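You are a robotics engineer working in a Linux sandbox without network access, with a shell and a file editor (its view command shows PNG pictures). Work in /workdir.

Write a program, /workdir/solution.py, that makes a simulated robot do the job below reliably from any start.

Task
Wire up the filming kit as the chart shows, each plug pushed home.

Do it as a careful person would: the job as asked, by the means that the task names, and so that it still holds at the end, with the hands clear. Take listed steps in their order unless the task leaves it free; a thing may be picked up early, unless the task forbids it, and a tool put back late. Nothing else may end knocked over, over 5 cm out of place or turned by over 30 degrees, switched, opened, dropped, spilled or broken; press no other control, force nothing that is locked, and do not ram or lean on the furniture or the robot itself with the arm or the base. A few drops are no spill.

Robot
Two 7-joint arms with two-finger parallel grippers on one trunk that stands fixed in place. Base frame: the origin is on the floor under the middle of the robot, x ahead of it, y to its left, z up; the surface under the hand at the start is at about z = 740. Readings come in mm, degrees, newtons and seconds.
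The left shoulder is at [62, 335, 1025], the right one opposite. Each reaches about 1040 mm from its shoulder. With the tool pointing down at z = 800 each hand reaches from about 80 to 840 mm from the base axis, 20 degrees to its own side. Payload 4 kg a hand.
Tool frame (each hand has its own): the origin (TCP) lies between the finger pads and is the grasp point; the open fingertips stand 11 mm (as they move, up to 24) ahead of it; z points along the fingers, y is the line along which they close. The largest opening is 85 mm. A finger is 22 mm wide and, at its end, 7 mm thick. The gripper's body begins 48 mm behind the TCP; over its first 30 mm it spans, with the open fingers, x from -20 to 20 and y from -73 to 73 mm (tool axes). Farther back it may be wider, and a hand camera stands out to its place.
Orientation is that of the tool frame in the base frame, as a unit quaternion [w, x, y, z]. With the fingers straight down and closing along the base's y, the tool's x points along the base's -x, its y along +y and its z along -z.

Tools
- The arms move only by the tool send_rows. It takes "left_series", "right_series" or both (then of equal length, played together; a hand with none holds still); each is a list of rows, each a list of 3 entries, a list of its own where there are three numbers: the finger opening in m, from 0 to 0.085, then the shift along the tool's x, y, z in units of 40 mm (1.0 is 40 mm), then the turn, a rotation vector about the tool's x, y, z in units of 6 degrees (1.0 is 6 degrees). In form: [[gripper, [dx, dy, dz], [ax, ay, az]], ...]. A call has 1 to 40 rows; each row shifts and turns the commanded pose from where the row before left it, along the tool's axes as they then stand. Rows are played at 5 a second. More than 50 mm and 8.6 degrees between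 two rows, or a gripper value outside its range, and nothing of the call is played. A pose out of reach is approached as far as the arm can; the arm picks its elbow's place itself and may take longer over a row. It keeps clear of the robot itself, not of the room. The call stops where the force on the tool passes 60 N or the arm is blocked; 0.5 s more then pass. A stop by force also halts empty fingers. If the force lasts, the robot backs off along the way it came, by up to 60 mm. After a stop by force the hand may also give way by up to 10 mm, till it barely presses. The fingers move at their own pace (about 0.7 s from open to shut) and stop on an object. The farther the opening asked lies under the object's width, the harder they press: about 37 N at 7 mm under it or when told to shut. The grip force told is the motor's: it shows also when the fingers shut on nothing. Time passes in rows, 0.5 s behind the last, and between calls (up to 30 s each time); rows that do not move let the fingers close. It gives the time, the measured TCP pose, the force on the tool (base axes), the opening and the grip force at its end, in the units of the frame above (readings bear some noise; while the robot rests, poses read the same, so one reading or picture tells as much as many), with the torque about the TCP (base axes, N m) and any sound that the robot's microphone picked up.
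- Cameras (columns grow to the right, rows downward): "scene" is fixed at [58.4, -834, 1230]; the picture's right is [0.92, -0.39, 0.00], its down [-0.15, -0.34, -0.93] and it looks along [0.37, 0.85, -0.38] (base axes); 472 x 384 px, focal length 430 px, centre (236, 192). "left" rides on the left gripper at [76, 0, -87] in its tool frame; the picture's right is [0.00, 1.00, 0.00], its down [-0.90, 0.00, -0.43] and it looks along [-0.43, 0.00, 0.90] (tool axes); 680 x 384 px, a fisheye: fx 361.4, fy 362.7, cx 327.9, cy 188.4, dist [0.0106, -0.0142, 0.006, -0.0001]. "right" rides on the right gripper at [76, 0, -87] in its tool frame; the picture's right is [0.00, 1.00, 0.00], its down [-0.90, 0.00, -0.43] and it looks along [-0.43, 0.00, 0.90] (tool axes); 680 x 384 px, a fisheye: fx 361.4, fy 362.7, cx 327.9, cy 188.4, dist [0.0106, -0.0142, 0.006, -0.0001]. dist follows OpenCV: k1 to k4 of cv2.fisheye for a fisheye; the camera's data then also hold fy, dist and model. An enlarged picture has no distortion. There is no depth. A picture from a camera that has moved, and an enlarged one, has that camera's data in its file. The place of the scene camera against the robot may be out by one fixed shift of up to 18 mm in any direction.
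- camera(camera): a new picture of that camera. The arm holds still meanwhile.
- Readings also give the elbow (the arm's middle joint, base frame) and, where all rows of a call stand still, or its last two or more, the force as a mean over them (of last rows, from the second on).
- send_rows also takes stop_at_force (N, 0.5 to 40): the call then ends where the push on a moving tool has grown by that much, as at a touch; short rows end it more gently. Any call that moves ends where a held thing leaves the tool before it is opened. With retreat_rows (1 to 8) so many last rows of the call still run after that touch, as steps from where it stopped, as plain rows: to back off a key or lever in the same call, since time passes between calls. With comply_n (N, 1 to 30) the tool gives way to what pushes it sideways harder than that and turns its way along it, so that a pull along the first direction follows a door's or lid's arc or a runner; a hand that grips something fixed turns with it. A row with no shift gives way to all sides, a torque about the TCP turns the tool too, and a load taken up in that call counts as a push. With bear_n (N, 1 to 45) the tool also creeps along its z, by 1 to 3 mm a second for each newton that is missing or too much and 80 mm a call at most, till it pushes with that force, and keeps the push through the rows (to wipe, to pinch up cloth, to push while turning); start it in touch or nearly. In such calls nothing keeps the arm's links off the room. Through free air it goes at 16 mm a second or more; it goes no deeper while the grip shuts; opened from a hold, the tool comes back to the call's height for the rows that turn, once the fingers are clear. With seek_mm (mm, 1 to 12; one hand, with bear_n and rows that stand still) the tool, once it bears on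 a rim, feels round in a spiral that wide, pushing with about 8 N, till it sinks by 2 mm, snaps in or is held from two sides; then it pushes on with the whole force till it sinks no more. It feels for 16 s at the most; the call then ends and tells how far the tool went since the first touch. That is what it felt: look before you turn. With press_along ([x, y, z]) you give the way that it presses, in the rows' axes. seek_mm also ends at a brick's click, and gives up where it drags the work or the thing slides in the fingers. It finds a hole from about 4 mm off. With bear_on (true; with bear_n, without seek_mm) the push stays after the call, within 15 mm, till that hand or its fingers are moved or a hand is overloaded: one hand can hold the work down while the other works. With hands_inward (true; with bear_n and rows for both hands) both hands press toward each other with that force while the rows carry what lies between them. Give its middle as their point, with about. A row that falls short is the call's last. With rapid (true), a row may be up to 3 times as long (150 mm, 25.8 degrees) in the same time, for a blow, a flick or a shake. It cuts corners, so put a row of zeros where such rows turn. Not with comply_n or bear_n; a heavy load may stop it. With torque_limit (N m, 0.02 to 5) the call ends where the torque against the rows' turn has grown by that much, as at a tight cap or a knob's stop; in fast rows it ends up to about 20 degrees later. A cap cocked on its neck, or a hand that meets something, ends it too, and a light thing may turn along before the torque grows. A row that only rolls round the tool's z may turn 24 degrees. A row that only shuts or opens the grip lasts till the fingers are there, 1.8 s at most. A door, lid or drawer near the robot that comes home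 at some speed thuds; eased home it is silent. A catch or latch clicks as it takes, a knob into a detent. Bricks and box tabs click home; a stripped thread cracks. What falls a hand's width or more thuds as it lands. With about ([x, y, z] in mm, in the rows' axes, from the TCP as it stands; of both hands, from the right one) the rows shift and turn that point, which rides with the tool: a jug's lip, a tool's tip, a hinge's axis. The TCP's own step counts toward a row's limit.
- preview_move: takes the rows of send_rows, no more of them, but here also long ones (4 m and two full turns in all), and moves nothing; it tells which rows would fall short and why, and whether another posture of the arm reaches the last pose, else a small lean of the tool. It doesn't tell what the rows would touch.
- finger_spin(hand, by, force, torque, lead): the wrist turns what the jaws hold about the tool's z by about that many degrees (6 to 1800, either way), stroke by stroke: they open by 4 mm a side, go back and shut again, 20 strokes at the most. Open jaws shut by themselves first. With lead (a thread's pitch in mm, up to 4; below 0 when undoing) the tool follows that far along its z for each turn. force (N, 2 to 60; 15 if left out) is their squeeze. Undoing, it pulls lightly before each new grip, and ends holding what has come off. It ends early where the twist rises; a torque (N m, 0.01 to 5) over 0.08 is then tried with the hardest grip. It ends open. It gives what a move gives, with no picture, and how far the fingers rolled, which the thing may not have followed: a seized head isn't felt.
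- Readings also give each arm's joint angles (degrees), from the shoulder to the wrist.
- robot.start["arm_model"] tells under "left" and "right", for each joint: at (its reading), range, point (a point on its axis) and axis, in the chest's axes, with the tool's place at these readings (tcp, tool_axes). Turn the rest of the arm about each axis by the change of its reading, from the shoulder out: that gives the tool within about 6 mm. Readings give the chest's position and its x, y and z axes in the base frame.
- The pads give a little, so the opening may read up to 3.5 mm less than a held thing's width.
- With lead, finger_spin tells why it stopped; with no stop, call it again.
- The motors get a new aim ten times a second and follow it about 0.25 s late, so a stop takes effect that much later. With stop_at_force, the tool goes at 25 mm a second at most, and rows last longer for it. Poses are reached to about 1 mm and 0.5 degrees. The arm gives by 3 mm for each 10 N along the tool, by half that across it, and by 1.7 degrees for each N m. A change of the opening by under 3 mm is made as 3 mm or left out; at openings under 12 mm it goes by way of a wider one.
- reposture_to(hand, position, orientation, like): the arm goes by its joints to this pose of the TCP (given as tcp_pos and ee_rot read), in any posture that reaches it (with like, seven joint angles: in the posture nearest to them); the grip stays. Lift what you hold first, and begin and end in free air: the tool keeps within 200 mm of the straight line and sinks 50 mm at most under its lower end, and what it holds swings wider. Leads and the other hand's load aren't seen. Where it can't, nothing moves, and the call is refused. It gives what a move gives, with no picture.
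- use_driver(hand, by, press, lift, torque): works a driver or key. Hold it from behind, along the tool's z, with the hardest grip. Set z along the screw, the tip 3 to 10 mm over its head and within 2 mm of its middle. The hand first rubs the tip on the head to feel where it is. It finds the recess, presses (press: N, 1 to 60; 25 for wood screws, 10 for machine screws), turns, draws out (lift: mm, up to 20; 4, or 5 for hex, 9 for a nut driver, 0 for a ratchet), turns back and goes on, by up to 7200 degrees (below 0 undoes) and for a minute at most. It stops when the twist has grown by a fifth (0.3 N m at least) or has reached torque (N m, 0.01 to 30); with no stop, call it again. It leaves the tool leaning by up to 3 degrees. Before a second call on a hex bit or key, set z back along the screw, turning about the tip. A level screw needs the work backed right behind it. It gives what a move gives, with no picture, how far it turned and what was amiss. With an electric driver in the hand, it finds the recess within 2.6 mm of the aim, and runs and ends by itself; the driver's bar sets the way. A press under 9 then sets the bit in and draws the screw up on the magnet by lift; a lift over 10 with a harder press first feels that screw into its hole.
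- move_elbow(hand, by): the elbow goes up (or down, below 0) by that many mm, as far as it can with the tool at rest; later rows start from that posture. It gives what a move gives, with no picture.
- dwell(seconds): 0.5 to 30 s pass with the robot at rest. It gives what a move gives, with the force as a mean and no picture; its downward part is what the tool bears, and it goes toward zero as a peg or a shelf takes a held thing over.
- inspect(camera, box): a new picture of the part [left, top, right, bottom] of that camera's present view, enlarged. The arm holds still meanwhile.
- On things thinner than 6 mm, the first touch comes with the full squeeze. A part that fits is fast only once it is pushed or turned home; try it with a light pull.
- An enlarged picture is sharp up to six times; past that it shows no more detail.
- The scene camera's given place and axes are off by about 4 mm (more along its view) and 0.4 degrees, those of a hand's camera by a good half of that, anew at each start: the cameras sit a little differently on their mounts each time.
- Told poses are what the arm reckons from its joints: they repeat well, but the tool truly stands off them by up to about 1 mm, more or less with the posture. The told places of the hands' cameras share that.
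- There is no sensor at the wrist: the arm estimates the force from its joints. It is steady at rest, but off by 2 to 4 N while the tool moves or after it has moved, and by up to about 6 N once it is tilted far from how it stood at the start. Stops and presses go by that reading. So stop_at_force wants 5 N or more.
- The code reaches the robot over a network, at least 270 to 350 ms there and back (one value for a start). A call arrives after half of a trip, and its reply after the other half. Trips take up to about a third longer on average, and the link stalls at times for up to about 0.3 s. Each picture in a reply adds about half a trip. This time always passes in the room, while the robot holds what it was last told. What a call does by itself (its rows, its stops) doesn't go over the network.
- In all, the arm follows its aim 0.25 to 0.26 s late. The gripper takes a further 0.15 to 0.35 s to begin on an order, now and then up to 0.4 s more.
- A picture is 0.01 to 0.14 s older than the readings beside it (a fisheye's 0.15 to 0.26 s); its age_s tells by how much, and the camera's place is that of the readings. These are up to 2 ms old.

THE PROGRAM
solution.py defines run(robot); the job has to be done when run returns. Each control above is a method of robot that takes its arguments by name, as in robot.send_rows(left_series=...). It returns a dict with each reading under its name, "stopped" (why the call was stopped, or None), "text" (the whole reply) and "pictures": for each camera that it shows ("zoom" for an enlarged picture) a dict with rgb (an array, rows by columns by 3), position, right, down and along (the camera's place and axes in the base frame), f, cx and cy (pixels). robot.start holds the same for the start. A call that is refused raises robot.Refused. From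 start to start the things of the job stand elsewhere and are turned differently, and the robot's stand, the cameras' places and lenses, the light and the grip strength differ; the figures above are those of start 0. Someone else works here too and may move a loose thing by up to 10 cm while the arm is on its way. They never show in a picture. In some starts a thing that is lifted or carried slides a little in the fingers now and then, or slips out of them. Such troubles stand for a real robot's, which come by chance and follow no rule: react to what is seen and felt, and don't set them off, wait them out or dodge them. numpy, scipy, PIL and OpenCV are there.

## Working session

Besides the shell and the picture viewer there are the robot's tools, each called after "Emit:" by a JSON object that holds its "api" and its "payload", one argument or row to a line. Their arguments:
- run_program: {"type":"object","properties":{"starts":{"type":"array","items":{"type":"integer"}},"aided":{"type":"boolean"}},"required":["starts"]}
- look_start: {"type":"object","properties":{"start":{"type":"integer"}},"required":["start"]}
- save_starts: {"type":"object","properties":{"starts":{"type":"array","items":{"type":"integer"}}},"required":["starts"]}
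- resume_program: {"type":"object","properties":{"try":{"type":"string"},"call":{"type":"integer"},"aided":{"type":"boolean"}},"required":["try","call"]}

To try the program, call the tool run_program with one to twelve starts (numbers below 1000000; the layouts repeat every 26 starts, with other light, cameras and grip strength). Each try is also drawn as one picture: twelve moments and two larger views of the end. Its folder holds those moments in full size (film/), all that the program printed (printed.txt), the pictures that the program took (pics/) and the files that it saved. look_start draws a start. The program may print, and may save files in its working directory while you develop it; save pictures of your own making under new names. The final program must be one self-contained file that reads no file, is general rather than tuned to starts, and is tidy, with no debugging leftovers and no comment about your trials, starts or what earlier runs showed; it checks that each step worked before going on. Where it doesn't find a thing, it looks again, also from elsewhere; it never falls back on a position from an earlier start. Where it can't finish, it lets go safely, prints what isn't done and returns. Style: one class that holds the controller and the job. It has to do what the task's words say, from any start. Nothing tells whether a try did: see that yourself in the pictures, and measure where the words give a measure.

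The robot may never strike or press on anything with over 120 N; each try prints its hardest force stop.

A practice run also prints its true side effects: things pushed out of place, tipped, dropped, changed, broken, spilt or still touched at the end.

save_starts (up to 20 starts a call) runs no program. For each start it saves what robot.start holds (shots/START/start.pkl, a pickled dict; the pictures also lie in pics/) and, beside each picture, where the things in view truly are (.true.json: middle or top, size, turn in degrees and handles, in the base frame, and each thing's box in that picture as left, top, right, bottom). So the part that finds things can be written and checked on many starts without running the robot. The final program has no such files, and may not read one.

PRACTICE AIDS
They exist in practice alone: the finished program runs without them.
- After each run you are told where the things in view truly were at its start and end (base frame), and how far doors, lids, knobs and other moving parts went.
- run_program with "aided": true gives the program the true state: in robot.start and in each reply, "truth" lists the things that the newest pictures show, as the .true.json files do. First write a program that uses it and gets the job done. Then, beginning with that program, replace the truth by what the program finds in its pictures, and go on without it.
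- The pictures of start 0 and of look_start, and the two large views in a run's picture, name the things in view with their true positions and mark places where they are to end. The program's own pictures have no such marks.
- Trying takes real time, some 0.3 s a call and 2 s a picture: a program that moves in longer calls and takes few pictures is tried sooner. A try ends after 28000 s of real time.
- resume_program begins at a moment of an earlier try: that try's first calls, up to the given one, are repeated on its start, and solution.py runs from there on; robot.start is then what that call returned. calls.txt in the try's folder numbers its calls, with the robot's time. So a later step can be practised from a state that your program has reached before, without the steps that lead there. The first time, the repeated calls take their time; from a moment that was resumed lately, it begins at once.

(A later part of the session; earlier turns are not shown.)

```bash
cd /workdir && cat src/c_ctl.py
```

```text
# ---------------------------------------------------------------- the controller and the job

class Wiring:
    def __init__(self, robot):
        self.robot = robot
        self.reply = self.start = robot.start
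        self.aim = {hand: self.pose(hand) for hand in SIDE}
        self.opening = dict.fromkeys(SIDE, 85.0)
        self.lens = {hand: make_view(robot.start["pictures"][hand]) for hand in SIDE}
        self.mount = {hand: compose(invert(self.pose(hand)), (lens.eye, lens.axes)) for hand, lens in self.lens.items()}
        self.face = self.middle = self.edge = None      # x of the devices' fronts, y of the kit, x of the table's edge
        self.ports = {}         # port: its place, as surveyed
        self.sighted = {}       # (hand, port): its place as that hand's camera sees it from close by
        self.seated = {}        # port: the plug in it (its colour, the hand, where that held it, whether it is home)
        self.snapped = False    # whether a plug was heard to snap in
        self.failures = []      # (colour, place, hand) of each take that came to nothing
        self.efforts = []       # the colour of each step since a plug last went in

    # ------------------------------------------------------------ moving

    def pose(self, hand):
        w, x, y, z = self.reply[hand + "_ee_rot"]
        return np.array(self.reply[hand + "_tcp_pos"], float), Rotation.from_quat([x, y, z, w]).as_matrix()

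    def width(self, hand):
        return self.reply[hand + "_width"]

    def play(self, hand, poses, **options):
        """One call that takes the hand through the poses, one a row."""
        rows = []
        for pose in poses:
            place, axes = self.aim[hand]
            rows.append([self.opening[hand] / 1000, (axes.T @ (pose[0] - place) / 40).tolist(),
                         (turn_between(axes, pose[1]) / 6).tolist()])
            self.aim[hand] = pose
        self.reply = self.robot.send_rows(**{hand + "_series": rows}, **options)
        self.snapped |= "snap" in (self.reply.get("heard") or "")
        if self.reply["stopped"]:
            self.aim[hand] = self.pose(hand)

    def follow(self, hand, poses, **options):
        """Go along the poses through free air. Tells whether the hand got to the last of them."""
        for first in range(0, len(poses), 40):
            self.play(hand, poses[first:first + 40], **options)
            (place, axes), (true_place, true_axes) = self.aim[hand], self.pose(hand)
            shift, twist = true_place - place, turn_between(axes, true_axes)
            if self.reply["stopped"] or np.linalg.norm(shift) > 4 or np.linalg.norm(twist) > 2.5:
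                self.aim[hand] = self.pose(hand)
                return False
            self.aim[hand] = place + 0.3 * shift, axes @ turn(twist, 0.3)
        return True

    def move(self, hand, pose, step=35.0, **options):
        """Go straight to a pose nearby."""
        swing = wrap(heading(pose[1]) - heading(self.aim[hand][1]))
        return self.follow(hand, between(self.aim[hand], pose, swing, step), **options)

    def grip(self, hand, opening):
        self.opening[hand] = min(opening, 85.0)
        self.play(hand, [self.aim[hand]])

    def close_on(self, hand):
        """Close the fingers in small steps, till they hold something lightly."""
        while self.opening[hand] > max(0, self.width(hand) - 3):
            self.grip(hand, self.opening[hand] - 3.5 if self.opening[hand] > 8 else 0)

    def reposture(self, hand):
        """Bring an arm, high over its own side, into the posture in which its wrist has the most room."""
        for _ in range(2):
            for x, y, z in product((420, 520, 340), (300, 420, 200), (1130, 1220)):
                pose = np.array([x, SIDE[hand] * y, z], float), tool_axes(0, 10)
                *vector, scalar = Rotation.from_matrix(pose[1]).as_quat().tolist()
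                try:
                    self.reply = self.robot.reposture_to(
                        hand=hand, position=pose[0].tolist(), orientation=[scalar, *vector],
                        like=posture(hand, pose, 1.0).tolist())
                except self.robot.Refused:
                    continue
                self.aim[hand] = self.pose(hand)
                return
            self.move(hand, (np.array([480.0, SIDE[hand] * 330.0, 1150.0]), self.aim[hand][1]))
        raise Setback(f"the {hand} arm found no way into its working posture")

    def spread_elbow(self, hand):
        """Bring the elbow back out to the side, where the wrist has room to turn."""
        place, axes = self.pose(hand)
        elbow = elbow_place(hand, place - axes[:, 2] * WRIST_TO_TCP)
        if elbow is not None and self.reply[hand + "_elbow"][2] > elbow[2] + 30:
            self.reply = self.robot.move_elbow(hand=hand, by=float(elbow[2] - self.reply[hand + "_elbow"][2]))
            self.aim[hand] = self.pose(hand)

    def clearance(self, pose, opening):
        """How far the hand stays off the fronts of the devices."""
        corners = pose[0] + hand_corners(opening) @ pose[1].T
        return self.face - corners[corners[:, 2] < KIT_TOP, 0].max(initial=-np.inf)

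    def unhindered(self, pose, opening, margin=4.0):
        """Whether the hand can come down to a pose off the devices, the seated plugs and the start of their cables."""
        shadow = np.reshape([self.ports[port] - [back, 0, down] for port in self.seated
                             for back in range(5, 70, 10) for down in range(-5, 50, 10)], (-1, 3))
        local, boxes = ((shadow - pose[0]) @ pose[1])[:, None], hand_boxes(opening)
        return (self.clearance(pose, opening) > margin
                and not np.any(np.all((local > boxes[:, 0] - 11) & (local < boxes[:, 1] + 11), axis=2)))

    def passable(self, hand, poses, margin):
        """Whether the arm can follow the poses from the first of them on, `margin` off the devices."""
        last = posture(hand, poses[0], 1.0)
        for pose in poses[1:]:
            joints = posture(hand, pose, 1.0)
            if joints is None or (last is not None and np.abs(joints - last)[4:].max() > 90):
                return False
            last = joints
        return all(self.clearance(pose, self.opening[hand]) > margin - 1 for pose in poses)

    def route(self, hand, start, goal, margin, most_swing=360.0):
        """Poses from start to goal that the arm can follow, `margin` off the devices; None if there are none."""
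        if posture(hand, goal, 1.0) is None:
            return None
        least = min(margin, *(self.clearance(end, self.opening[hand]) for end in (start, goal)))
        short = wrap(heading(goal[1]) - heading(start[1]))
        swings = [swing for swing in (short, short - 360 * np.sign(short)) if abs(swing) <= most_swing]
        for rise, swing in product((0, 70, 150), swings):
            direct = between(start, goal, swing)
            if rise == 0 and self.passable(hand, [start] + direct, least):
                return direct
            for back, along, part in product((130, 170, 100, 220), (0.5, 0, 1), (0.5, 1, 0)):
                y = start[0][1] + along * (goal[0][1] - start[0][1])
                via = (np.array([self.face - back, y, max(start[0][2], goal[0][2]) + rise]),
                       turn(UP, swing * part) @ start[1])
                poses = between(start, via, swing * part) + between(via, goal, swing * (1 - part))
                if self.passable(hand, [start] + poses, least):
                    return poses
        return None

    def rest_pose(self, hand):
        return np.array([400.0, SIDE[hand] * 470.0, 1100.0]), tool_axes(0, 0)

    def travel(self, hand, goal, opening=None):
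        """Take the empty hand to a pose: up, across above the leads, and down."""
        if opening is not None:
            self.opening[hand] = min(opening, 85.0)
        for last_try in (False, True):
            start = self.aim[hand]
            level = CLEAR_Z if np.linalg.norm((goal[0] - start[0])[:2]) > 40 else 0.0
            start_top, goal_top = (shifted(end, UP * max(0.0, level - end[0][2])) for end in (start, goal))
            across = self.route(hand, start_top, goal_top, 25.0)
            if across and self.follow(hand, between(start, start_top, 0) + across + between(goal_top, goal, 0)):
                return
            if last_try:
                raise Setback(f"the {hand} arm did not get there")
            self.move(hand, shifted(self.aim[hand], UP * max(0.0, KIT_TOP + 100 - self.aim[hand][0][2])))
            self.reposture(hand)

    def make_room(self, hand, *places):
        """Send the other arm to rest if this hand is to work near it."""
        other = "left" if hand == "right" else "right"
        nearest = max(SIDE[other] * place[1] for place in places)
        here, rest = self.aim[other][0], self.rest_pose(other)
        if SIDE[other] * here[1] - nearest < 380 and np.linalg.norm(here - rest[0]) > 30:
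            self.travel(other, rest)

    def carry_route(self, hand, colour, goal):
        """Poses that lift a lead's end, take it across and lower it; None if there are none.

        The longer the way, the higher it goes, so that the cable peels off the table and does not sweep it.
        """
        start = self.aim[hand]
        highest = np.clip(TABLE_Z + 0.55 * np.linalg.norm(goal[0] - start[0]), CARRY_Z, CARRY_Z + 130)
        for level in (highest, (highest + CARRY_Z) / 2, CARRY_Z):
            start_top, goal_top = (shifted(end, UP * max(0.0, level - end[0][2])) for end in (start, goal))
            if level == CARRY_Z or self.within_cable(colour, start_top[0], 30):
                across = self.route(hand, start_top, goal_top, 60.0, MOST_SWING)
                if across:
                    return between(start, start_top, 0) + across + between(goal_top, goal, 0)
        return None

    def lay_route(self, hand, spot, corner, goal):
        """Poses that draw a lead up till it hangs free, and lay it down from a spot round a corner; or None."""
        start, side = self.aim[hand], SIDE[hand]
        if side * spot[1] < -MOST_OVER:
            return None
        lift = np.array([self.face - 170, side * max(side * start[0][1], -MOST_OVER), TABLE_Z + 260])
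        high = high_way(hand, lift, np.r_[lift[:2], HANG_Z], np.r_[spot[:2], HANG_Z], spot + UP * LEAD,
                        corner + UP * (LEAD - np.linalg.norm(corner - spot)))
        if not self.passable(hand, high, 60.0):
            return None
        start_top, goal_top = shifted(start, UP * 70), shifted(goal, UP * 40)
        up, down = self.route(hand, start_top, high[0], 60.0), self.route(hand, high[-1], goal_top, 60.0, 120.0)
        return up and down and between(start, start_top, 0) + up + high[1:] + down + between(goal_top, goal, 0)

    def carry(self, hand, poses):
        if not self.follow(hand, poses, stop_at_force=SNAG_FORCE):
            raise Setback(f"the carry ended early ({self.reply['stopped']})")

    def let_go(self, hand):
        """Set down whatever the hand may hold, open it and raise it."""
        if self.opening[hand] == 0:
            if self.width(hand) > 2:
                place, axes = self.aim[hand] = self.pose(hand)
                if place[2] > PORT_Z:
                    self.move(hand, (np.r_[min(place[0], self.face - 120), place[1:]], axes), stop_at_force=SNAG_FORCE)
                place, axes = self.aim[hand]
                drop = (place + axes @ FINGER_HEEL)[2] - TABLE_Z - 2
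                self.move(hand, shifted(self.aim[hand], -UP * drop), stop_at_force=8)
            self.grip(hand, self.width(hand) + 12)
        self.move(hand, shifted(self.aim[hand], UP * max(0.0, CLEAR_Z - self.aim[hand][0][2])), step=20)

    # ------------------------------------------------------------ looking

    def zoom(self, hand, point, radius):
        """An enlarged picture from a hand's camera of what lies within `radius` of a point."""
        eye, axes = compose(self.pose(hand), self.mount[hand])
        seen, lens = (point - eye) @ axes, self.lens[hand]
        off_axis = np.hypot(seen[0], seen[1]) + 1e-6
        pixel = lens.centre + lens.focal * np.arctan2(off_axis, seen[2]) * seen[:2] / off_axis
        size = np.array(lens.rgb.shape[1::-1])
        half = int(min(lens.focal * np.arctan(radius / np.linalg.norm(seen)), size[1] / 2))
        pixel = np.clip(pixel, half, size - half).astype(int)
        return self.enlarge(hand, [*(pixel - half), *(pixel + half)])

    def enlarge(self, hand, box):
        return make_view(self.robot.inspect(camera=hand, box=[int(side) for side in box])["pictures"]["zoom"])

    def wide_view(self, hand):
        rows, columns = self.lens[hand].rgb.shape[:2]
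        return self.enlarge(hand, [0.09 * columns, 0, 0.88 * columns, rows])

    def survey(self):
        """Find the row of ports. They are told apart by their order."""
        self.face, plates = 10000.0, []
        for hand in sorted(SIDE, key=lambda hand: -SIDE[hand] * self.aim[hand][0][1]):
            self.reposture(hand)
        for x, y in ((400, 230), (470, 300), (470, 170), (380, 380)):
            for hand, side in SIDE.items():
                self.travel(hand, (np.array([x, side * y, 1040.0]), tool_axes(0, 22)))
                view = self.wide_view(hand)
                plates += [place for place in merge(find_plates(view), 12) if fit_plate([view], place)[1] > 0.6]
            face = np.median([plate[0] for plate in plates]) if plates else 0.0
            row = merge([np.array([face, plate[1], PORT_Z]) for plate in plates if abs(plate[0] - face) < 20], 22)
            if len(row) == len(PORTS):
                self.ports = dict(zip(PORTS, sorted(row, key=lambda place: -place[1])))
                self.face, self.middle, self.edge = face, np.mean([place[1] for place in row]), face - 280
                return
        raise Setback("the ports were not all found")

    def plan_of(self, view, low, high, level):
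        bare = (self.edge + 15, self.middle - 500), (self.face - 30, self.middle + 500)
        return map_table(view, np.maximum(low, (self.edge - 60, -np.inf)), np.minimum(high, (self.face + 8, np.inf)),
                         level, bare)

    def loose_plugs(self, plan, colour):
        """The plugs of a colour on a plan that lie on the table and are not seated ones."""
        homes = [ghost(plan, anchor - AHEAD * HALF_BODY) for anchor in self.anchors(colour)]
        plugs = [plug for plug in find_plugs(plan, colour)
                 if all(np.linalg.norm(plug.pose[0] - home) > 25 for home in homes)]
        for plug in plugs:
            plug.plan = plan
        return plugs

    def shows_seated(self, port, plans):
        """Whether the plans show the colour of a port's plug just before that port."""
        plan = best_plan(plans, self.ports[port])
        points = self.ports[port] + np.array(list(product(range(-42, -25, 2), range(-10, 11, 2), (0,))))
        return look_up(plan, plan.leads[self.seated[port].colour], ghost(plan, points)).mean() > 0.15

    def overview(self, stray):
        """Plans of both halves of the table, from viewpoints shifted by `stray`."""
        plans = []
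        for hand in sorted(SIDE, key=lambda hand: SIDE[hand] * (self.aim[hand][0][1] - self.middle)):
            place = np.array([self.face - 140, self.middle + SIDE[hand] * 230, 1090.0]) + stray
            self.travel(hand, (place, tool_axes(0, 0)), 85)
            if self.reply[hand + "_joint angles"][5] > 0:
                self.reposture(hand)
                self.travel(hand, (place, tool_axes(0, 0)))
            low, high = (-np.inf, place[1] - 390), (np.inf, place[1] + 390)
            plans.append(self.plan_of(self.wide_view(hand), low, high, TABLE_Z + 5))
        self.edge = np.mean([plan.low[0] + np.argmax(plan.table.mean(1) > 0.5) for plan in plans])
        for plan in plans:
            self.trim(plan)
        return plans

    def trim(self, plan):
        """Strike from a plan what lies beyond the table's edge."""
        for mask in plan.leads.values():
            mask[:max(0, int(self.edge + 2 - plan.low[0]))] = False

    def port_view(self, place):
        """The tool's pose from which the camera sees a place along the same ray as it sees a held plug.

        The errors of the camera's mount then shift port and plug alike, and cancel.
        """
        return place + [-40, 0, 43], tool_axes(0, TILT)

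    def sight_port(self, hand, port):
        """Measure a port with the camera of the hand that is to plug it."""
        if (hand, port) not in self.sighted:
            place = self.ports[port]
            self.travel(hand, self.port_view(place), 50)
            view = self.zoom(hand, place, 36)
            seen = [plate for plate in merge(find_plates(view), 12) if abs(plate[1] - place[1]) < 15]
            place, share = fit_plate([view], seen[0] if seen else place)
            if share < 0.6:
                raise Setback(f"{port} is not in plain sight")
            self.sighted[hand, port] = at_level(view, place, PORT_Z)

    def gap_at(self, hand, port, colour):
        """How far the plug in a port stands off its plate; None if no plug shows there."""
        home = self.sighted[hand, port] - AHEAD * HALF_BODY
        view = self.zoom(hand, home - AHEAD * 5, 42)
        (place, axes), share = max((fit_plug([view], colour, (home - AHEAD * gap, np.eye(3)), (4, 2, 3, 1, 2, 4))
                                    for gap in (0, 5, 10)), key=lambda fit: fit[1])
        if share < 0.45:
            return None
        return self.sighted[hand, port][0] - at_level(view, place + axes[:, 0] * HALF_BODY, PORT_Z)[0]
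```

```bash
cd /workdir && cat src/d_job.py
```

```text
    # ------------------------------------------------------------ choosing what to do

    def free_ports(self, colour):
        return [port for port in CHART[colour] if port not in self.seated]

    def can_plug(self, hand, port):
        return all(posture(hand, (self.ports[port] + offset, tool_axes(0, TILT))) is not None
                   for offset in ((-15, 0, 22), (-65, 0, 22), (-55, 0, 90)))

    def anchors(self, colour):
        """The places of the ports in which a lead is seated."""
        return [self.ports[port] for port in CHART[colour] if port in self.seated]

    def within_cable(self, colour, place, spare):
        return all(np.linalg.norm(anchor - place) < CABLE - spare for anchor in self.anchors(colour))

    def grasps(self, hand, plan, colour, pose, wide, skews):
        """The ways in which a hand can take a plug or a stretch of cable, the best first.

        A grasp is square if it holds a plug so that it can go into a port; any other serves to move it.
        """
        others = other_leads(plan, colour)
        anything = others | plan.leads[colour]
        sight = pose[0] - plan.eye
        blur = 7 * abs(sight @ pose[1][:, 1] / sight[2])        # a plug seen at a slant looks wider
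        found = []
        for skew, flip, tilt, room in product(skews, (0, 180), HEELS, (7.0, 4.5)):
            square = abs(skew) <= 30 and flip == 0 and tilt == TILT and wide > CORD
            opening = wide / np.cos(np.radians(skew)) + 20 * np.tan(np.radians(abs(skew))) + 2 * room
            level = turn(UP, heading(pose[1]) + skew + flip)
            heel = pose[0] - level[:, 0] * (13.0 if square else HEELS[tilt])
            heel[2] = TABLE_Z + (0.8 if wide > CORD else 0.3)
            axes = level @ tool_axes(0, tilt)
            tool = heel - axes @ FINGER_HEEL, axes
            if not self.unhindered(tool, opening):
                continue
            if any(posture(hand, shifted(tool, UP * rise)) is None for rise in (0, HOVER, CLEAR_Z - tool[0][2])):
                continue
            sole = np.arange(-3, 23 - 0.3 * tilt, 2.0)
            landing, swept = (heel + np.array(list(product(sole, np.r_[across, -across], (0,)))) @ level.T
                              for across in (opening / 2 + np.arange(-1, 9, 1.5), np.arange(0, opening / 2, 1.5)))
            beside = np.abs((swept - pose[0]) @ pose[1][:, 1]) > wide / 2 + 2.5 + blur
            crowd = look_up(plan, anything, landing).mean()
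            crowd += np.where(beside, look_up(plan, anything, swept), look_up(plan, others, swept)).mean()
            cost = 150 * crowd + 0.25 * abs(skew) + flip / 30 + 0.2 * tilt + (7 - room)
            found.append(SimpleNamespace(hand=hand, tool=tool, opening=opening, cost=cost,
                                         square=square and crowd < 0.1))
        return sorted(found, key=lambda grasp: grasp.cost - 20 * grasp.square)

    def failures_near(self, colour, place, hand=None):
        """How often a lead was tried in vain at a place; tries with the same hand count half as much again."""
        return sum(1 + 0.5 * (tried == hand) for name, spot, tried in self.failures
                   if name == colour and np.linalg.norm((spot - place)[:2]) < 30)

    def loose_ends(self, colour, plans):
        """The loose plugs of a lead, each from the plan that shows it best."""
        plugs = []
        for plug in sorted((plug for plan in plans for plug in self.loose_plugs(plan, colour)),
                           key=lambda plug: np.linalg.norm(plug.pose[0] - plug.plan.eye) / 2000 - plug.score):
            if all(np.linalg.norm(plug.pose[0] - other.pose[0]) > 18 for other in plugs):
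                plugs.append(plug)
        return plugs[:len(self.free_ports(colour))]

    def strands(self, colour, plans):
        """Stretches of a lead's cable, each as its plan and its points from where it ceases to show."""
        for plan in plans:
            cells = np.argwhere(cv2.blur(np.float32(plan.leads[colour]), (3, 3)) > 0.9) + plan.low
            for cell, yaw in product(cells[::len(cells) // 5 + 1], range(0, 360, 90)):
                strand = trace(plan, colour, cell, yaw)[::-1]
                if len(strand) > 10 and abs(strand[0][1] - plan.eye[1]) < 370:
                    yield plan, strand

    def goes_direct(self, hand, tool, port):
        """Whether a plug that a hand takes at this pose can go straight on to a port."""
        before_port = self.ports[port] + [-55, 0, 70], tool_axes(0, TILT)
        return self.can_plug(hand, port) and self.route(hand, shifted(tool, UP * 90), before_port, 60.0, MOST_SWING)

    def port_costs(self, colour, plans):
        """The free ports of a lead, each with how awkwardly the lead would lie if that port came next."""
        if self.anchors(colour):
            return dict.fromkeys(self.free_ports(colour), 0.0)
        return {port: 0.3 * next((cost for cost, _, _ in self.layouts(colour, port, plans)), 100.0)
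                for port in CHART[colour]}

    def choose(self, plans):
        """The most promising next step; None if there is none.

        The leads go in the order of the chart, but one that gives trouble waits for the next, which may lie on it.
        """
        def offer(cost, place, hand, action, *arguments):
            cost += 130 * rank + 25 * self.failures_near(colour, place, hand) + 30 * efforts
            steps.append(SimpleNamespace(cost=cost, mark=(colour, place, hand), action=action, arguments=arguments))

        steps = []
        for rank, colour in enumerate(CHART):
            ports, efforts, anchors = self.port_costs(colour, plans), self.efforts.count(colour), self.anchors(colour)
            plugs = self.loose_ends(colour, plans)
            for plug, hand in product(plugs, SIDE):
                place = plug.pose[0]
                for grasp in self.grasps(hand, plug.plan, colour, plug.pose, PLUGS[colour].wide, SKEWS)[:1]:
                    cost = grasp.cost + 100 * max(0, 0.85 - plug.score) + reach_over(hand, place)
                    offer(cost + 35 + min(ports.values()), place, hand, self.take_plug, plug, grasp, None, plans)
                    for port in ports if grasp.square else ():
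                        if self.goes_direct(hand, grasp.tool, port) if anchors else self.can_plug(hand, port):
                            offer(cost + ports[port] + reach_over(hand, self.ports[port]), place, hand,
                                  self.take_plug, plug, grasp, port, plans)
            for plug in plugs:
                offer(90 + 40 * len(anchors), plug.pose[0], None, self.drag_plug, plug, plans)
            if len(plugs) < len(ports):
                known = [plug.pose[0] for plug in plugs] + anchors
                for plan, strand in self.strands(colour, plans):
                    if all(np.linalg.norm((strand[0] - end)[:2]) > 55 for end in known):
                        offer(120 + 40 * len(anchors) - 0.2 * len(strand), strand[0], None,
                              self.drag_out, colour, plan, strand)
            if len(anchors) == 1:
                offer(90 - 25 * efforts, anchors[0], None, self.lay_again, colour, plans)
        return min(steps, key=lambda step: step.cost, default=None)

    def room_gauge(self, plans, colour, own):
        """A function that tells how far a plug at a pose would lie from other leads, and from its `own` if asked."""
        def room(place, axes):
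            plan = best_plan(plans, place)
            return look_up(plan, clearances[id(plan)], place + np.outer((-25, -8, 8, 25), axes[:, 0])).min()

        clearances = {id(plan): cv2.distanceTransform(np.uint8(~(other_leads(plan, colour) | plan.leads[colour] & own)),
                                                      cv2.DIST_L2, 3) for plan in plans}
        return room

    def handy(self, pose, ports):
        """Whether a plug that lay at about this pose could be taken straight to one of the ports."""
        place, axes = pose
        retakes = [(place + axes @ [-10, 0, 22] + shift, axes @ tool_axes(yaw, TILT))
                   for yaw, shift in product((0, -15, 15), (-15 * AHEAD, 15 * AHEAD, 120 * UP))]
        return (all(self.unhindered(retake, 45) for retake in retakes)
                and any(self.can_plug(hand, port) and all(posture(hand, retake) is not None for retake in retakes)
                        and self.goes_direct(hand, retakes[0], port) for hand, port in product(SIDE, ports)))

    def layouts(self, colour, port, plans):
        """Ways to lay a lead out toward a port, the best first: cost, the spot where its far tip lands, a corner."""
        room, layouts = self.room_gauge(plans, colour, False), []
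        other, y = next(name for name in CHART[colour] if name != port), self.ports[port][1]
        for back, aside in product(np.arange(130, self.face - self.edge - 70, 20.0), np.arange(-440, 441, 20.0)):
            depth = (LEAD ** 2 - aside ** 2 - back ** 2) / (2 * (LEAD - back))
            spot, corner = np.array([[self.face - back, y + aside, TABLE_Z], [self.face - depth, y, TABLE_Z]])
            axes = turn(UP, np.degrees(np.arctan2(aside, depth - back)))
            pose = spot + axes @ [-42, 0, 6], axes
            if 120 < depth < self.face - self.edge - 40 and abs(spot[1] - self.middle) < 500:
                cost = (2 * max(0, 45 - room(*pose)) + 25 * (aside * (self.ports[other][1] - y) < 0)
                        + 0.1 * abs(back - 170) + 0.1 * abs(depth - 190) + 30 * self.failures_near(colour, spot))
                layouts.append((cost, pose, spot, corner))
        for cost, pose, spot, corner in sorted(layouts, key=lambda layout: layout[0]):
            if self.handy(pose, [other]):
                yield cost, spot, corner

    def way_to_port(self, hand, colour, port, held, plans):
        """Poses that bring a held plug before its port. A lead with no plug in yet is laid out afresh on the way."""
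        goal = self.tool_for(hand, port, held, PLUGS[colour].tip + 25)
        for _, spot, corner in () if self.anchors(colour) else self.layouts(colour, port, plans):
            poses = self.lay_route(hand, spot, corner, goal)
            if poses:
                return poses
        return self.carry_route(hand, colour, goal)

    def spots(self, plug, plans):
        """Poses at which a plug may be set down, the best first: in the clear, and with its cable trailing behind.

        The more trouble its lead has given, the farther it is taken from where it lay.
        """
        colour, target = plug.colour, self.ports[self.free_ports(plug.colour)[0]]
        way = 130 * min(self.efforts.count(colour) - 1, 2)
        room = self.room_gauge(plans, colour, not self.anchors(colour))
        anchor, spots = plug.pose[0] - 130 * plug.pose[1][:, 0], []
        for x, y, bend in product(np.arange(self.edge + 60, self.face - 95, 20.0), np.arange(-400, 401, 25.0), BENDS):
            place = np.array([x, self.middle + y, TABLE_Z + PLUGS[colour].thick / 2])
            trail = place - anchor
            axes = turn(UP, np.degrees(np.arctan2(trail[1], trail[0])) + bend)
            distance = np.linalg.norm(place - plug.pose[0])
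            cost = (0.1 * distance + 0.4 * max(0, way - distance) + 0.3 * max(0, 130 - np.linalg.norm(trail))
                    + 2 * max(0, 28 - room(place, axes)) + 0.03 * abs(place[1] - target[1]) + 0.3 * abs(bend)
                    + 0.05 * abs(self.face - 150 - x) + 30 * self.failures_near(colour, place))
            if self.within_cable(colour, place, 60):
                spots.append((cost, (place, axes)))
        return [pose for _, pose in sorted(spots, key=lambda spot: spot[0])]

    def spot_for(self, hand, plug, held, plans):
        """The tool's pose at which to set a plug down so that a hand can take it from there to a port."""
        kind = PLUGS[plug.colour]
        on_edge = not kind.round and abs(self.width(hand) - kind.thick) < 2
        rolls = np.array([1, -1]) * (-1) ** len(self.failures) * TIP_OVER if on_edge else [0.0]
        for (place, axes), roll in product(self.spots(plug, plans), rolls):
            tool = compose((place, axes @ turn(AHEAD, roll)), invert(held))
            lowest = (tool[0] + hand_corners(self.width(hand) + 14) @ tool[1].T)[:, 2].min()
            tool = shifted(tool, UP * max(0.0, TABLE_Z + 0.5 - lowest))
            if (all(posture(hand, shifted(tool, UP * rise)) is not None for rise in (0, 120))
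                    and self.unhindered(tool, 45) and self.handy((place, axes), self.free_ports(plug.colour))
                    and self.carry_route(hand, plug.colour, shifted(tool, UP * 25))):
                return tool
        raise Setback("no room to set the plug down")

    # ------------------------------------------------------------ the steps

    def close_look(self, plug, grasp):
        """Find a plug again from just above it; a second picture, from beside that, tells how it is pitched.

        Tells what share of its outline fits.
        """
        hand, colour, place = grasp.hand, plug.colour, plug.pose[0]
        above = shifted(grasp.tool, UP * (CLEAR_Z - grasp.tool[0][2]))
        besides = [shifted(above, aside * above[1][:, 1]) for aside in (120, -120, 70, -70)]
        besides = [pose for pose in besides if self.clearance(pose, 50) > 25 and posture(hand, pose) is not None]
        views = []
        for pose in besides[:1]:
            self.travel(hand, pose, 50)
            views.append(self.zoom(hand, place, 50))
        self.travel(hand, shifted(grasp.tool, UP * HOVER), 50)
        self.spread_elbow(hand)
        views.append(self.zoom(hand, place, 75))
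        plug.plan = self.plan_of(views[-1], place[:2] - 80, place[:2] + 80, place[2])
        self.trim(plug.plan)
        near = [seen for seen in self.loose_plugs(plug.plan, colour) if np.linalg.norm(seen.pose[0] - place) < 35]
        found = min(near, key=lambda seen: np.linalg.norm(seen.pose[0] - place) - 50 * seen.score, default=plug)
        place, axes = found.pose
        guesses = [(at_level(views[-1], place, place[2] + rise), axes @ turn(LEFT, pitch) @ turn(AHEAD, roll))
                   for rise, pitch, roll in ((0, 0, 0), (4, 0, 0), (4, -15, 0), (4, 15, 0), (4, 0, 90))]
        (place, axes), share = max((fit_plug(views, colour, guess, (5, 5, 3, 3, 5, 10)) for guess in guesses),
                                   key=lambda fit: fit[1])
        if not near and share < 0.5:
            raise Setback("the plug is not where it was seen")
        plug.pose = resting(colour, place, np.degrees(np.arctan2(axes[1, 0], axes[0, 0])), pitch_of(axes))
        return share

    def pick_up(self, grasp):
        """Lower the open fingers to a grasp, stopping at a touch, and take hold. Gives the tool's pose at the table.

        The fingers close in small steps and squeeze only when raised a little, so that nothing is wedged under them.
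        """
        hand = grasp.hand
        self.travel(hand, shifted(grasp.tool, UP * HOVER), grasp.opening)
        if not self.move(hand, shifted(grasp.tool, UP * 30), step=15, stop_at_force=12):
            raise Setback("something is in the way")
        self.move(hand, grasp.tool, step=3, stop_at_force=7)
        if self.pose(hand)[0][2] > grasp.tool[0][2] + 6:
            raise Setback("the fingers met something")
        self.close_on(hand)
        tool = self.pose(hand)
        if not self.move(hand, shifted(self.aim[hand], UP * 8), step=3) or self.width(hand) < self.opening[hand] + 1:
            self.grip(hand, grasp.opening)
            raise Setback("nothing stayed in the fingers")
        self.grip(hand, 0)
        return tool

    def take_plug(self, plug, grasp, port, plans):
        """Take a loose plug to a port, if one is given and the grasp allows; else move it into the open."""
        hand, colour, kind = grasp.hand, plug.colour, PLUGS[plug.colour]
        self.make_room(hand, plug.pose[0])
        if port:
            self.make_room(hand, self.ports[port])
            self.sight_port(hand, port)
        plain = self.close_look(plug, grasp) > 0.5
        options = self.grasps(hand, plug.plan, colour, plug.pose, kind.wide, SKEWS)
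        if not options:
            raise Setback("the plug can't be taken as it lies")
        tool, (place, axes) = self.pick_up(options[0]), plug.pose
        if self.width(hand) < 0.5 * kind.thick:
            raise Setback("the fingers missed the plug")
        flat = self.holds(hand, colour)
        yaw = heading(axes) + flat * ((heading(tool[1]) - heading(axes) + 90) % 180 - 90)
        held = compose(invert(tool), resting(colour, place, yaw, pitch_of(axes)))
        if not (port and plain and flat and options[0].square and self.bring_in(hand, colour, port, held, plans)):
            self.failures.append((colour, plug.pose[0], hand))
            self.set_down(hand, colour, self.spot_for(hand, plug, held, plans))

    def bring_in(self, hand, colour, port, held, plans):
        """Carry a held plug to a port and plug it in. Tells False, and stays, if it can't as the plug is held."""
        seen, share = self.look_in_hand(hand, colour, held, (0,))
        held = seen[0], held[1]
        poses = share > 0.5 and self.can_push(held) and self.way_to_port(hand, colour, port, held, plans)
        if poses:
            self.make_room(hand, *(pose[0] for pose in poses))
            self.carry(hand, poses)
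            self.plug_in(hand, colour, port, self.check_hold(hand, colour, held, seen))
        return bool(poses)

    def lay_again(self, colour, plans):
        """Unplug a lead whose other end can't be had, lay it out afresh and plug it in again."""
        port = next(port for port in CHART[colour] if port in self.seated)
        hand = self.seated[port].hand
        self.failures.append((colour, self.ports[port], None))
        self.recheck(port)
        if not self.bring_in(hand, colour, port, self.take_out(port), plans):
            raise Setback("the plug came out askew")

    def holds(self, hand, colour):
        """Whether the fingers lie flat on the sides of a plug's body."""
        return abs(self.width(hand) - PLUGS[colour].wide + 0.5) < 2.5

    def can_push(self, held):
        """Whether a plug stands so far out of the fingers, and at such an angle, that the hand clears the devices."""
        place, axes = invert(held)
        return (place + axes @ FINGER_TOE)[0] < HALF_BODY + 2 and 12 < np.degrees(np.arcsin(axes[0, 2])) < 45

    def set_down(self, hand, colour, tool):
        self.make_room(hand, tool[0])
        self.carry(hand, self.carry_route(hand, colour, shifted(tool, UP * 25)))
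        self.release(hand, tool)

    def release(self, hand, tool):
        """Lower what the hand holds till it touches the table, and draw the open fingers back from it."""
        self.move(hand, shifted(tool, UP * 1.0), step=4, stop_at_force=7)
        self.grip(hand, self.width(hand) + 14)
        self.move(hand, shifted(self.aim[hand], -30 * tool[1][:, 2]), step=10)

    def along_ray(self, hand, held, axis, shift):
        """A held plug's pose, moved along the camera's ray till it has shifted by so much along a base axis."""
        ray = held[0] - self.mount[hand][0]
        return shifted(held, ray * shift / (axis @ self.pose(hand)[1] @ ray))

    def look_in_hand(self, hand, colour, held, pitches):
        """A held plug's pose in the tool frame, sought round `held` and at its height; and the share that fits."""
        tool = self.pose(hand)
        place, axes = expected = compose(tool, held)
        view = self.zoom(hand, place - 2 * axes[:, 0], 36)
        centred = -held[0][1]
        shifts = [(0, 0, 0), (0, centred - 2, 0), (0, centred + 2, 0)]
        shifts += product((0, -5, 5, -10, 10), [centred], pitches)
        fits = [fit_plug([view], colour, compose(expected, (np.array([along, aside, 0]), turn(LEFT, pitch))),
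                         (3, 3, 3, 1, 3, 2), gripped=True) for along, aside, pitch in shifts]
        seen, share = max(fits, key=lambda fit: fit[1] - 0.012 * abs(pitch_of(fit[0][1]) - pitch_of(axes)))
        return compose(invert(tool), (at_level(view, seen[0], place[2]), seen[1])), share

    def check_hold(self, hand, colour, held, seen):
        """The pose of a carried plug in the tool frame: `held`, moved by as much as it has slid since it was `seen`."""
        now, share = self.look_in_hand(hand, colour, seen, (0, -12, 12))
        pitch, askew = turn_between(seen[1], now[1])[1], turn_between(held[1], now[1])[2]
        held = now[0], held[1] @ turn(LEFT, pitch) @ turn(UP, askew * (abs(askew) > 2.5))
        if not (share > 0.45 and self.holds(hand, colour) and self.can_push(held)):
            raise Setback("the plug has slid too far in the fingers")
        return held

    def drag_plug(self, plug, plans):
        """Find the cable of a plug that can't be taken as it lies, and draw the plug out by that."""
        colour, (place, axes) = plug.colour, plug.pose
        strands = [(plan, trace(plan, colour, place - 25 * axes[:, 0], heading(axes) + 180)) for plan in plans]
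        if all(len(strand) < 30 for _, strand in strands):
            strands += [found for found in self.strands(colour, plans) if np.linalg.norm(found[1][0] - place) < 100]
        plan, strand = max(strands, key=lambda found: len(found[1]))
        self.drag_out(colour, plan, np.vstack([place, strand]))

    def cable_hold(self, colour, plan, strand):
        """Where to take a strand so as to draw its end out: the grasp, the stretch and its length from that end."""
        options = []
        for index, hand in product(range(3, min(len(strand) - 2, 48), 2), SIDE):
            along = strand[index + 2] - strand[index - 2]
            stretch = strand[index], turn(UP, np.degrees(np.arctan2(along[1], along[0])))
            length = np.linalg.norm(np.diff(strand[:index + 1], axis=0), axis=1).sum()
            for grasp in self.grasps(hand, plan, colour, stretch, CORD, (0, -30, 30))[:1]:
                cost = grasp.cost + reach_over(hand, stretch[0]) + 0.15 * abs(length - 55)
                cost += sum(0.5 * max(0, 160 - np.linalg.norm(stretch[0] - anchor)) for anchor in self.anchors(colour))
                options.append((cost + 10 * self.failures_near(colour, stretch[0], hand), grasp, stretch, length))
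        for _, grasp, stretch, length in sorted(options, key=lambda option: option[0]):
            if self.drag_way(grasp.hand, colour, grasp.tool, stretch[0], strand, length):
                return grasp, stretch, length
        raise Setback(f"the {colour} cable can't be taken either")

    def drag_out(self, colour, plan, strand):
        """Draw the end of a strand, whose plug can't be taken or doesn't show, into the open by its cable."""
        self.failures.append((colour, strand[0], None))
        grasp, stretch, length = self.cable_hold(colour, plan, strand)
        hand = grasp.hand
        self.failures.append((colour, stretch[0], hand))
        self.make_room(hand, stretch[0])
        self.travel(hand, shifted(grasp.tool, UP * HOVER), 50)
        self.spread_elbow(hand)
        close = self.plan_of(self.zoom(hand, stretch[0], 60), stretch[0][:2] - 50, stretch[0][:2] + 50, stretch[0][2])
        self.trim(close)
        stretch, share = settle(close, colour, stretch)
        options = self.grasps(hand, close, colour, stretch, CORD, (0, -15, 15, -30, 30))
        if share < 0.45 or not options:
            raise Setback("the cable is not where it was seen")
        way = self.drag_way(hand, colour, options[0].tool, stretch[0], strand, length)
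        if not way:
            raise Setback("no room to draw the cable")
        self.make_room(hand, *(pose[0] for pose in way))
        self.pick_up(options[0])
        for pose in way:
            poses = self.route(hand, self.aim[hand], pose, 20.0)
            arrived = poses and self.follow(hand, poses, stop_at_force=SNAG_FORCE)
        if not arrived:
            raise Setback("the cable caught on something")
        self.release(hand, shifted(way[-1], -UP * 25))

    def drag_way(self, hand, colour, tool, place, strand, length):
        """The poses through which a tool that holds a strand at a place, `length` from its end, brings that out."""
        for shifts in self.drags(colour, place, strand[0], length):
            way = [shifted(tool, shift) for shift in shifts]
            if (self.unhindered(shifted(way[-1], -UP * 25), 30, 15)
                    and all(posture(hand, pose) is not None for pose in way)
                    and all(self.route(hand, start, goal, 20.0) for start, goal in zip([tool] + way, way))):
                return way
        return None

    def drags(self, colour, place, end, length):
        """Shifts of a cable's place, up, across and down, that draw its end toward the open; the best first."""
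        drags = []
        for x, y in product(np.arange(self.edge + 40, self.face - 80, 25.0), np.arange(-300, 301, 30.0)):
            shift = np.array([x - place[0], y, 0])
            trailed = dragged(end, place, shift, length)
            if (self.within_cable(colour, place + shift, length - 20) and abs(place[1] + y - self.middle) < 480
                    and np.linalg.norm(trailed - end) > 50):
                cost = max(0, trailed[0] - self.face + 120) + max(0, self.edge + 90 - trailed[0])
                drags.append((cost + 0.1 * np.linalg.norm(shift), [UP * 70, shift + UP * 70, shift + UP * 25]))
        return [shifts for _, shifts in sorted(drags, key=lambda drag: drag[0])]

PLUG_IN

    # ------------------------------------------------------------ the job

    def recheck(self, port):
        """Look at a plug in its port once more, and push it on if it is not home."""
        hand = self.seated[port].hand
        self.make_room(hand, self.ports[port])
        self.travel(hand, self.port_view(self.sighted[hand, port] - AHEAD * HALF_BODY), 40)
        self.make_sure(port)

    def attempt(self, action, *arguments):
        """Do a step, and leave both hands empty and raised however it went. Tells whether it worked."""
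        try:
            action(*arguments)
            return True
        except (Setback, ValueError, self.robot.Refused) as reason:
            print(f"Setback: {reason}.")
            return False
        finally:
            for hand in SIDE:
                if self.opening[hand] == 0 or self.aim[hand][0][2] < CLEAR_Z - 5:
                    self.let_go(hand)

    def next_step(self, stray):
        """Look over the table and do the most promising step."""
        plans = self.overview(stray)
        for port in [port for port in self.seated if not self.shows_seated(port, plans)]:
            self.attempt(self.recheck, port)
        step = self.choose(plans)
        if step is None:
            raise Setback("no loose plug shows")
        self.efforts.append(step.mark[0])
        if not self.attempt(step.action, *step.arguments):
            self.failures.append(step.mark)
            raise Setback("it has to be tried anew")

    def wire_up(self):
        """Work till every port has its plug and all are seen to be home."""
        stray = np.zeros(3)
        for number in range(MOST_STEPS):
            if any(self.free_ports(colour) for colour in CHART):
                worked = self.attempt(self.next_step, stray)
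                stray = np.array([25 * np.cos(2.4 * number) - 10, 50 * np.sin(2.4 * number), 0]) * (not worked)
            elif all([self.attempt(self.recheck, port) for port in PORTS if port in self.seated]):
                return

    def run(self):
        if any(self.attempt(self.survey) for _ in range(2)):
            self.wire_up()
        for hand in SIDE:
            self.attempt(self.travel, hand, self.rest_pose(hand), 85)
        missing = [port for ports in CHART.values() for port in ports
                   if port not in self.seated or not self.seated[port].home]
        print(f"Not done: no plug is home in {', '.join(missing)}." if missing else "All eight plugs are home.")


def run(robot):
    Wiring(robot).run()
```

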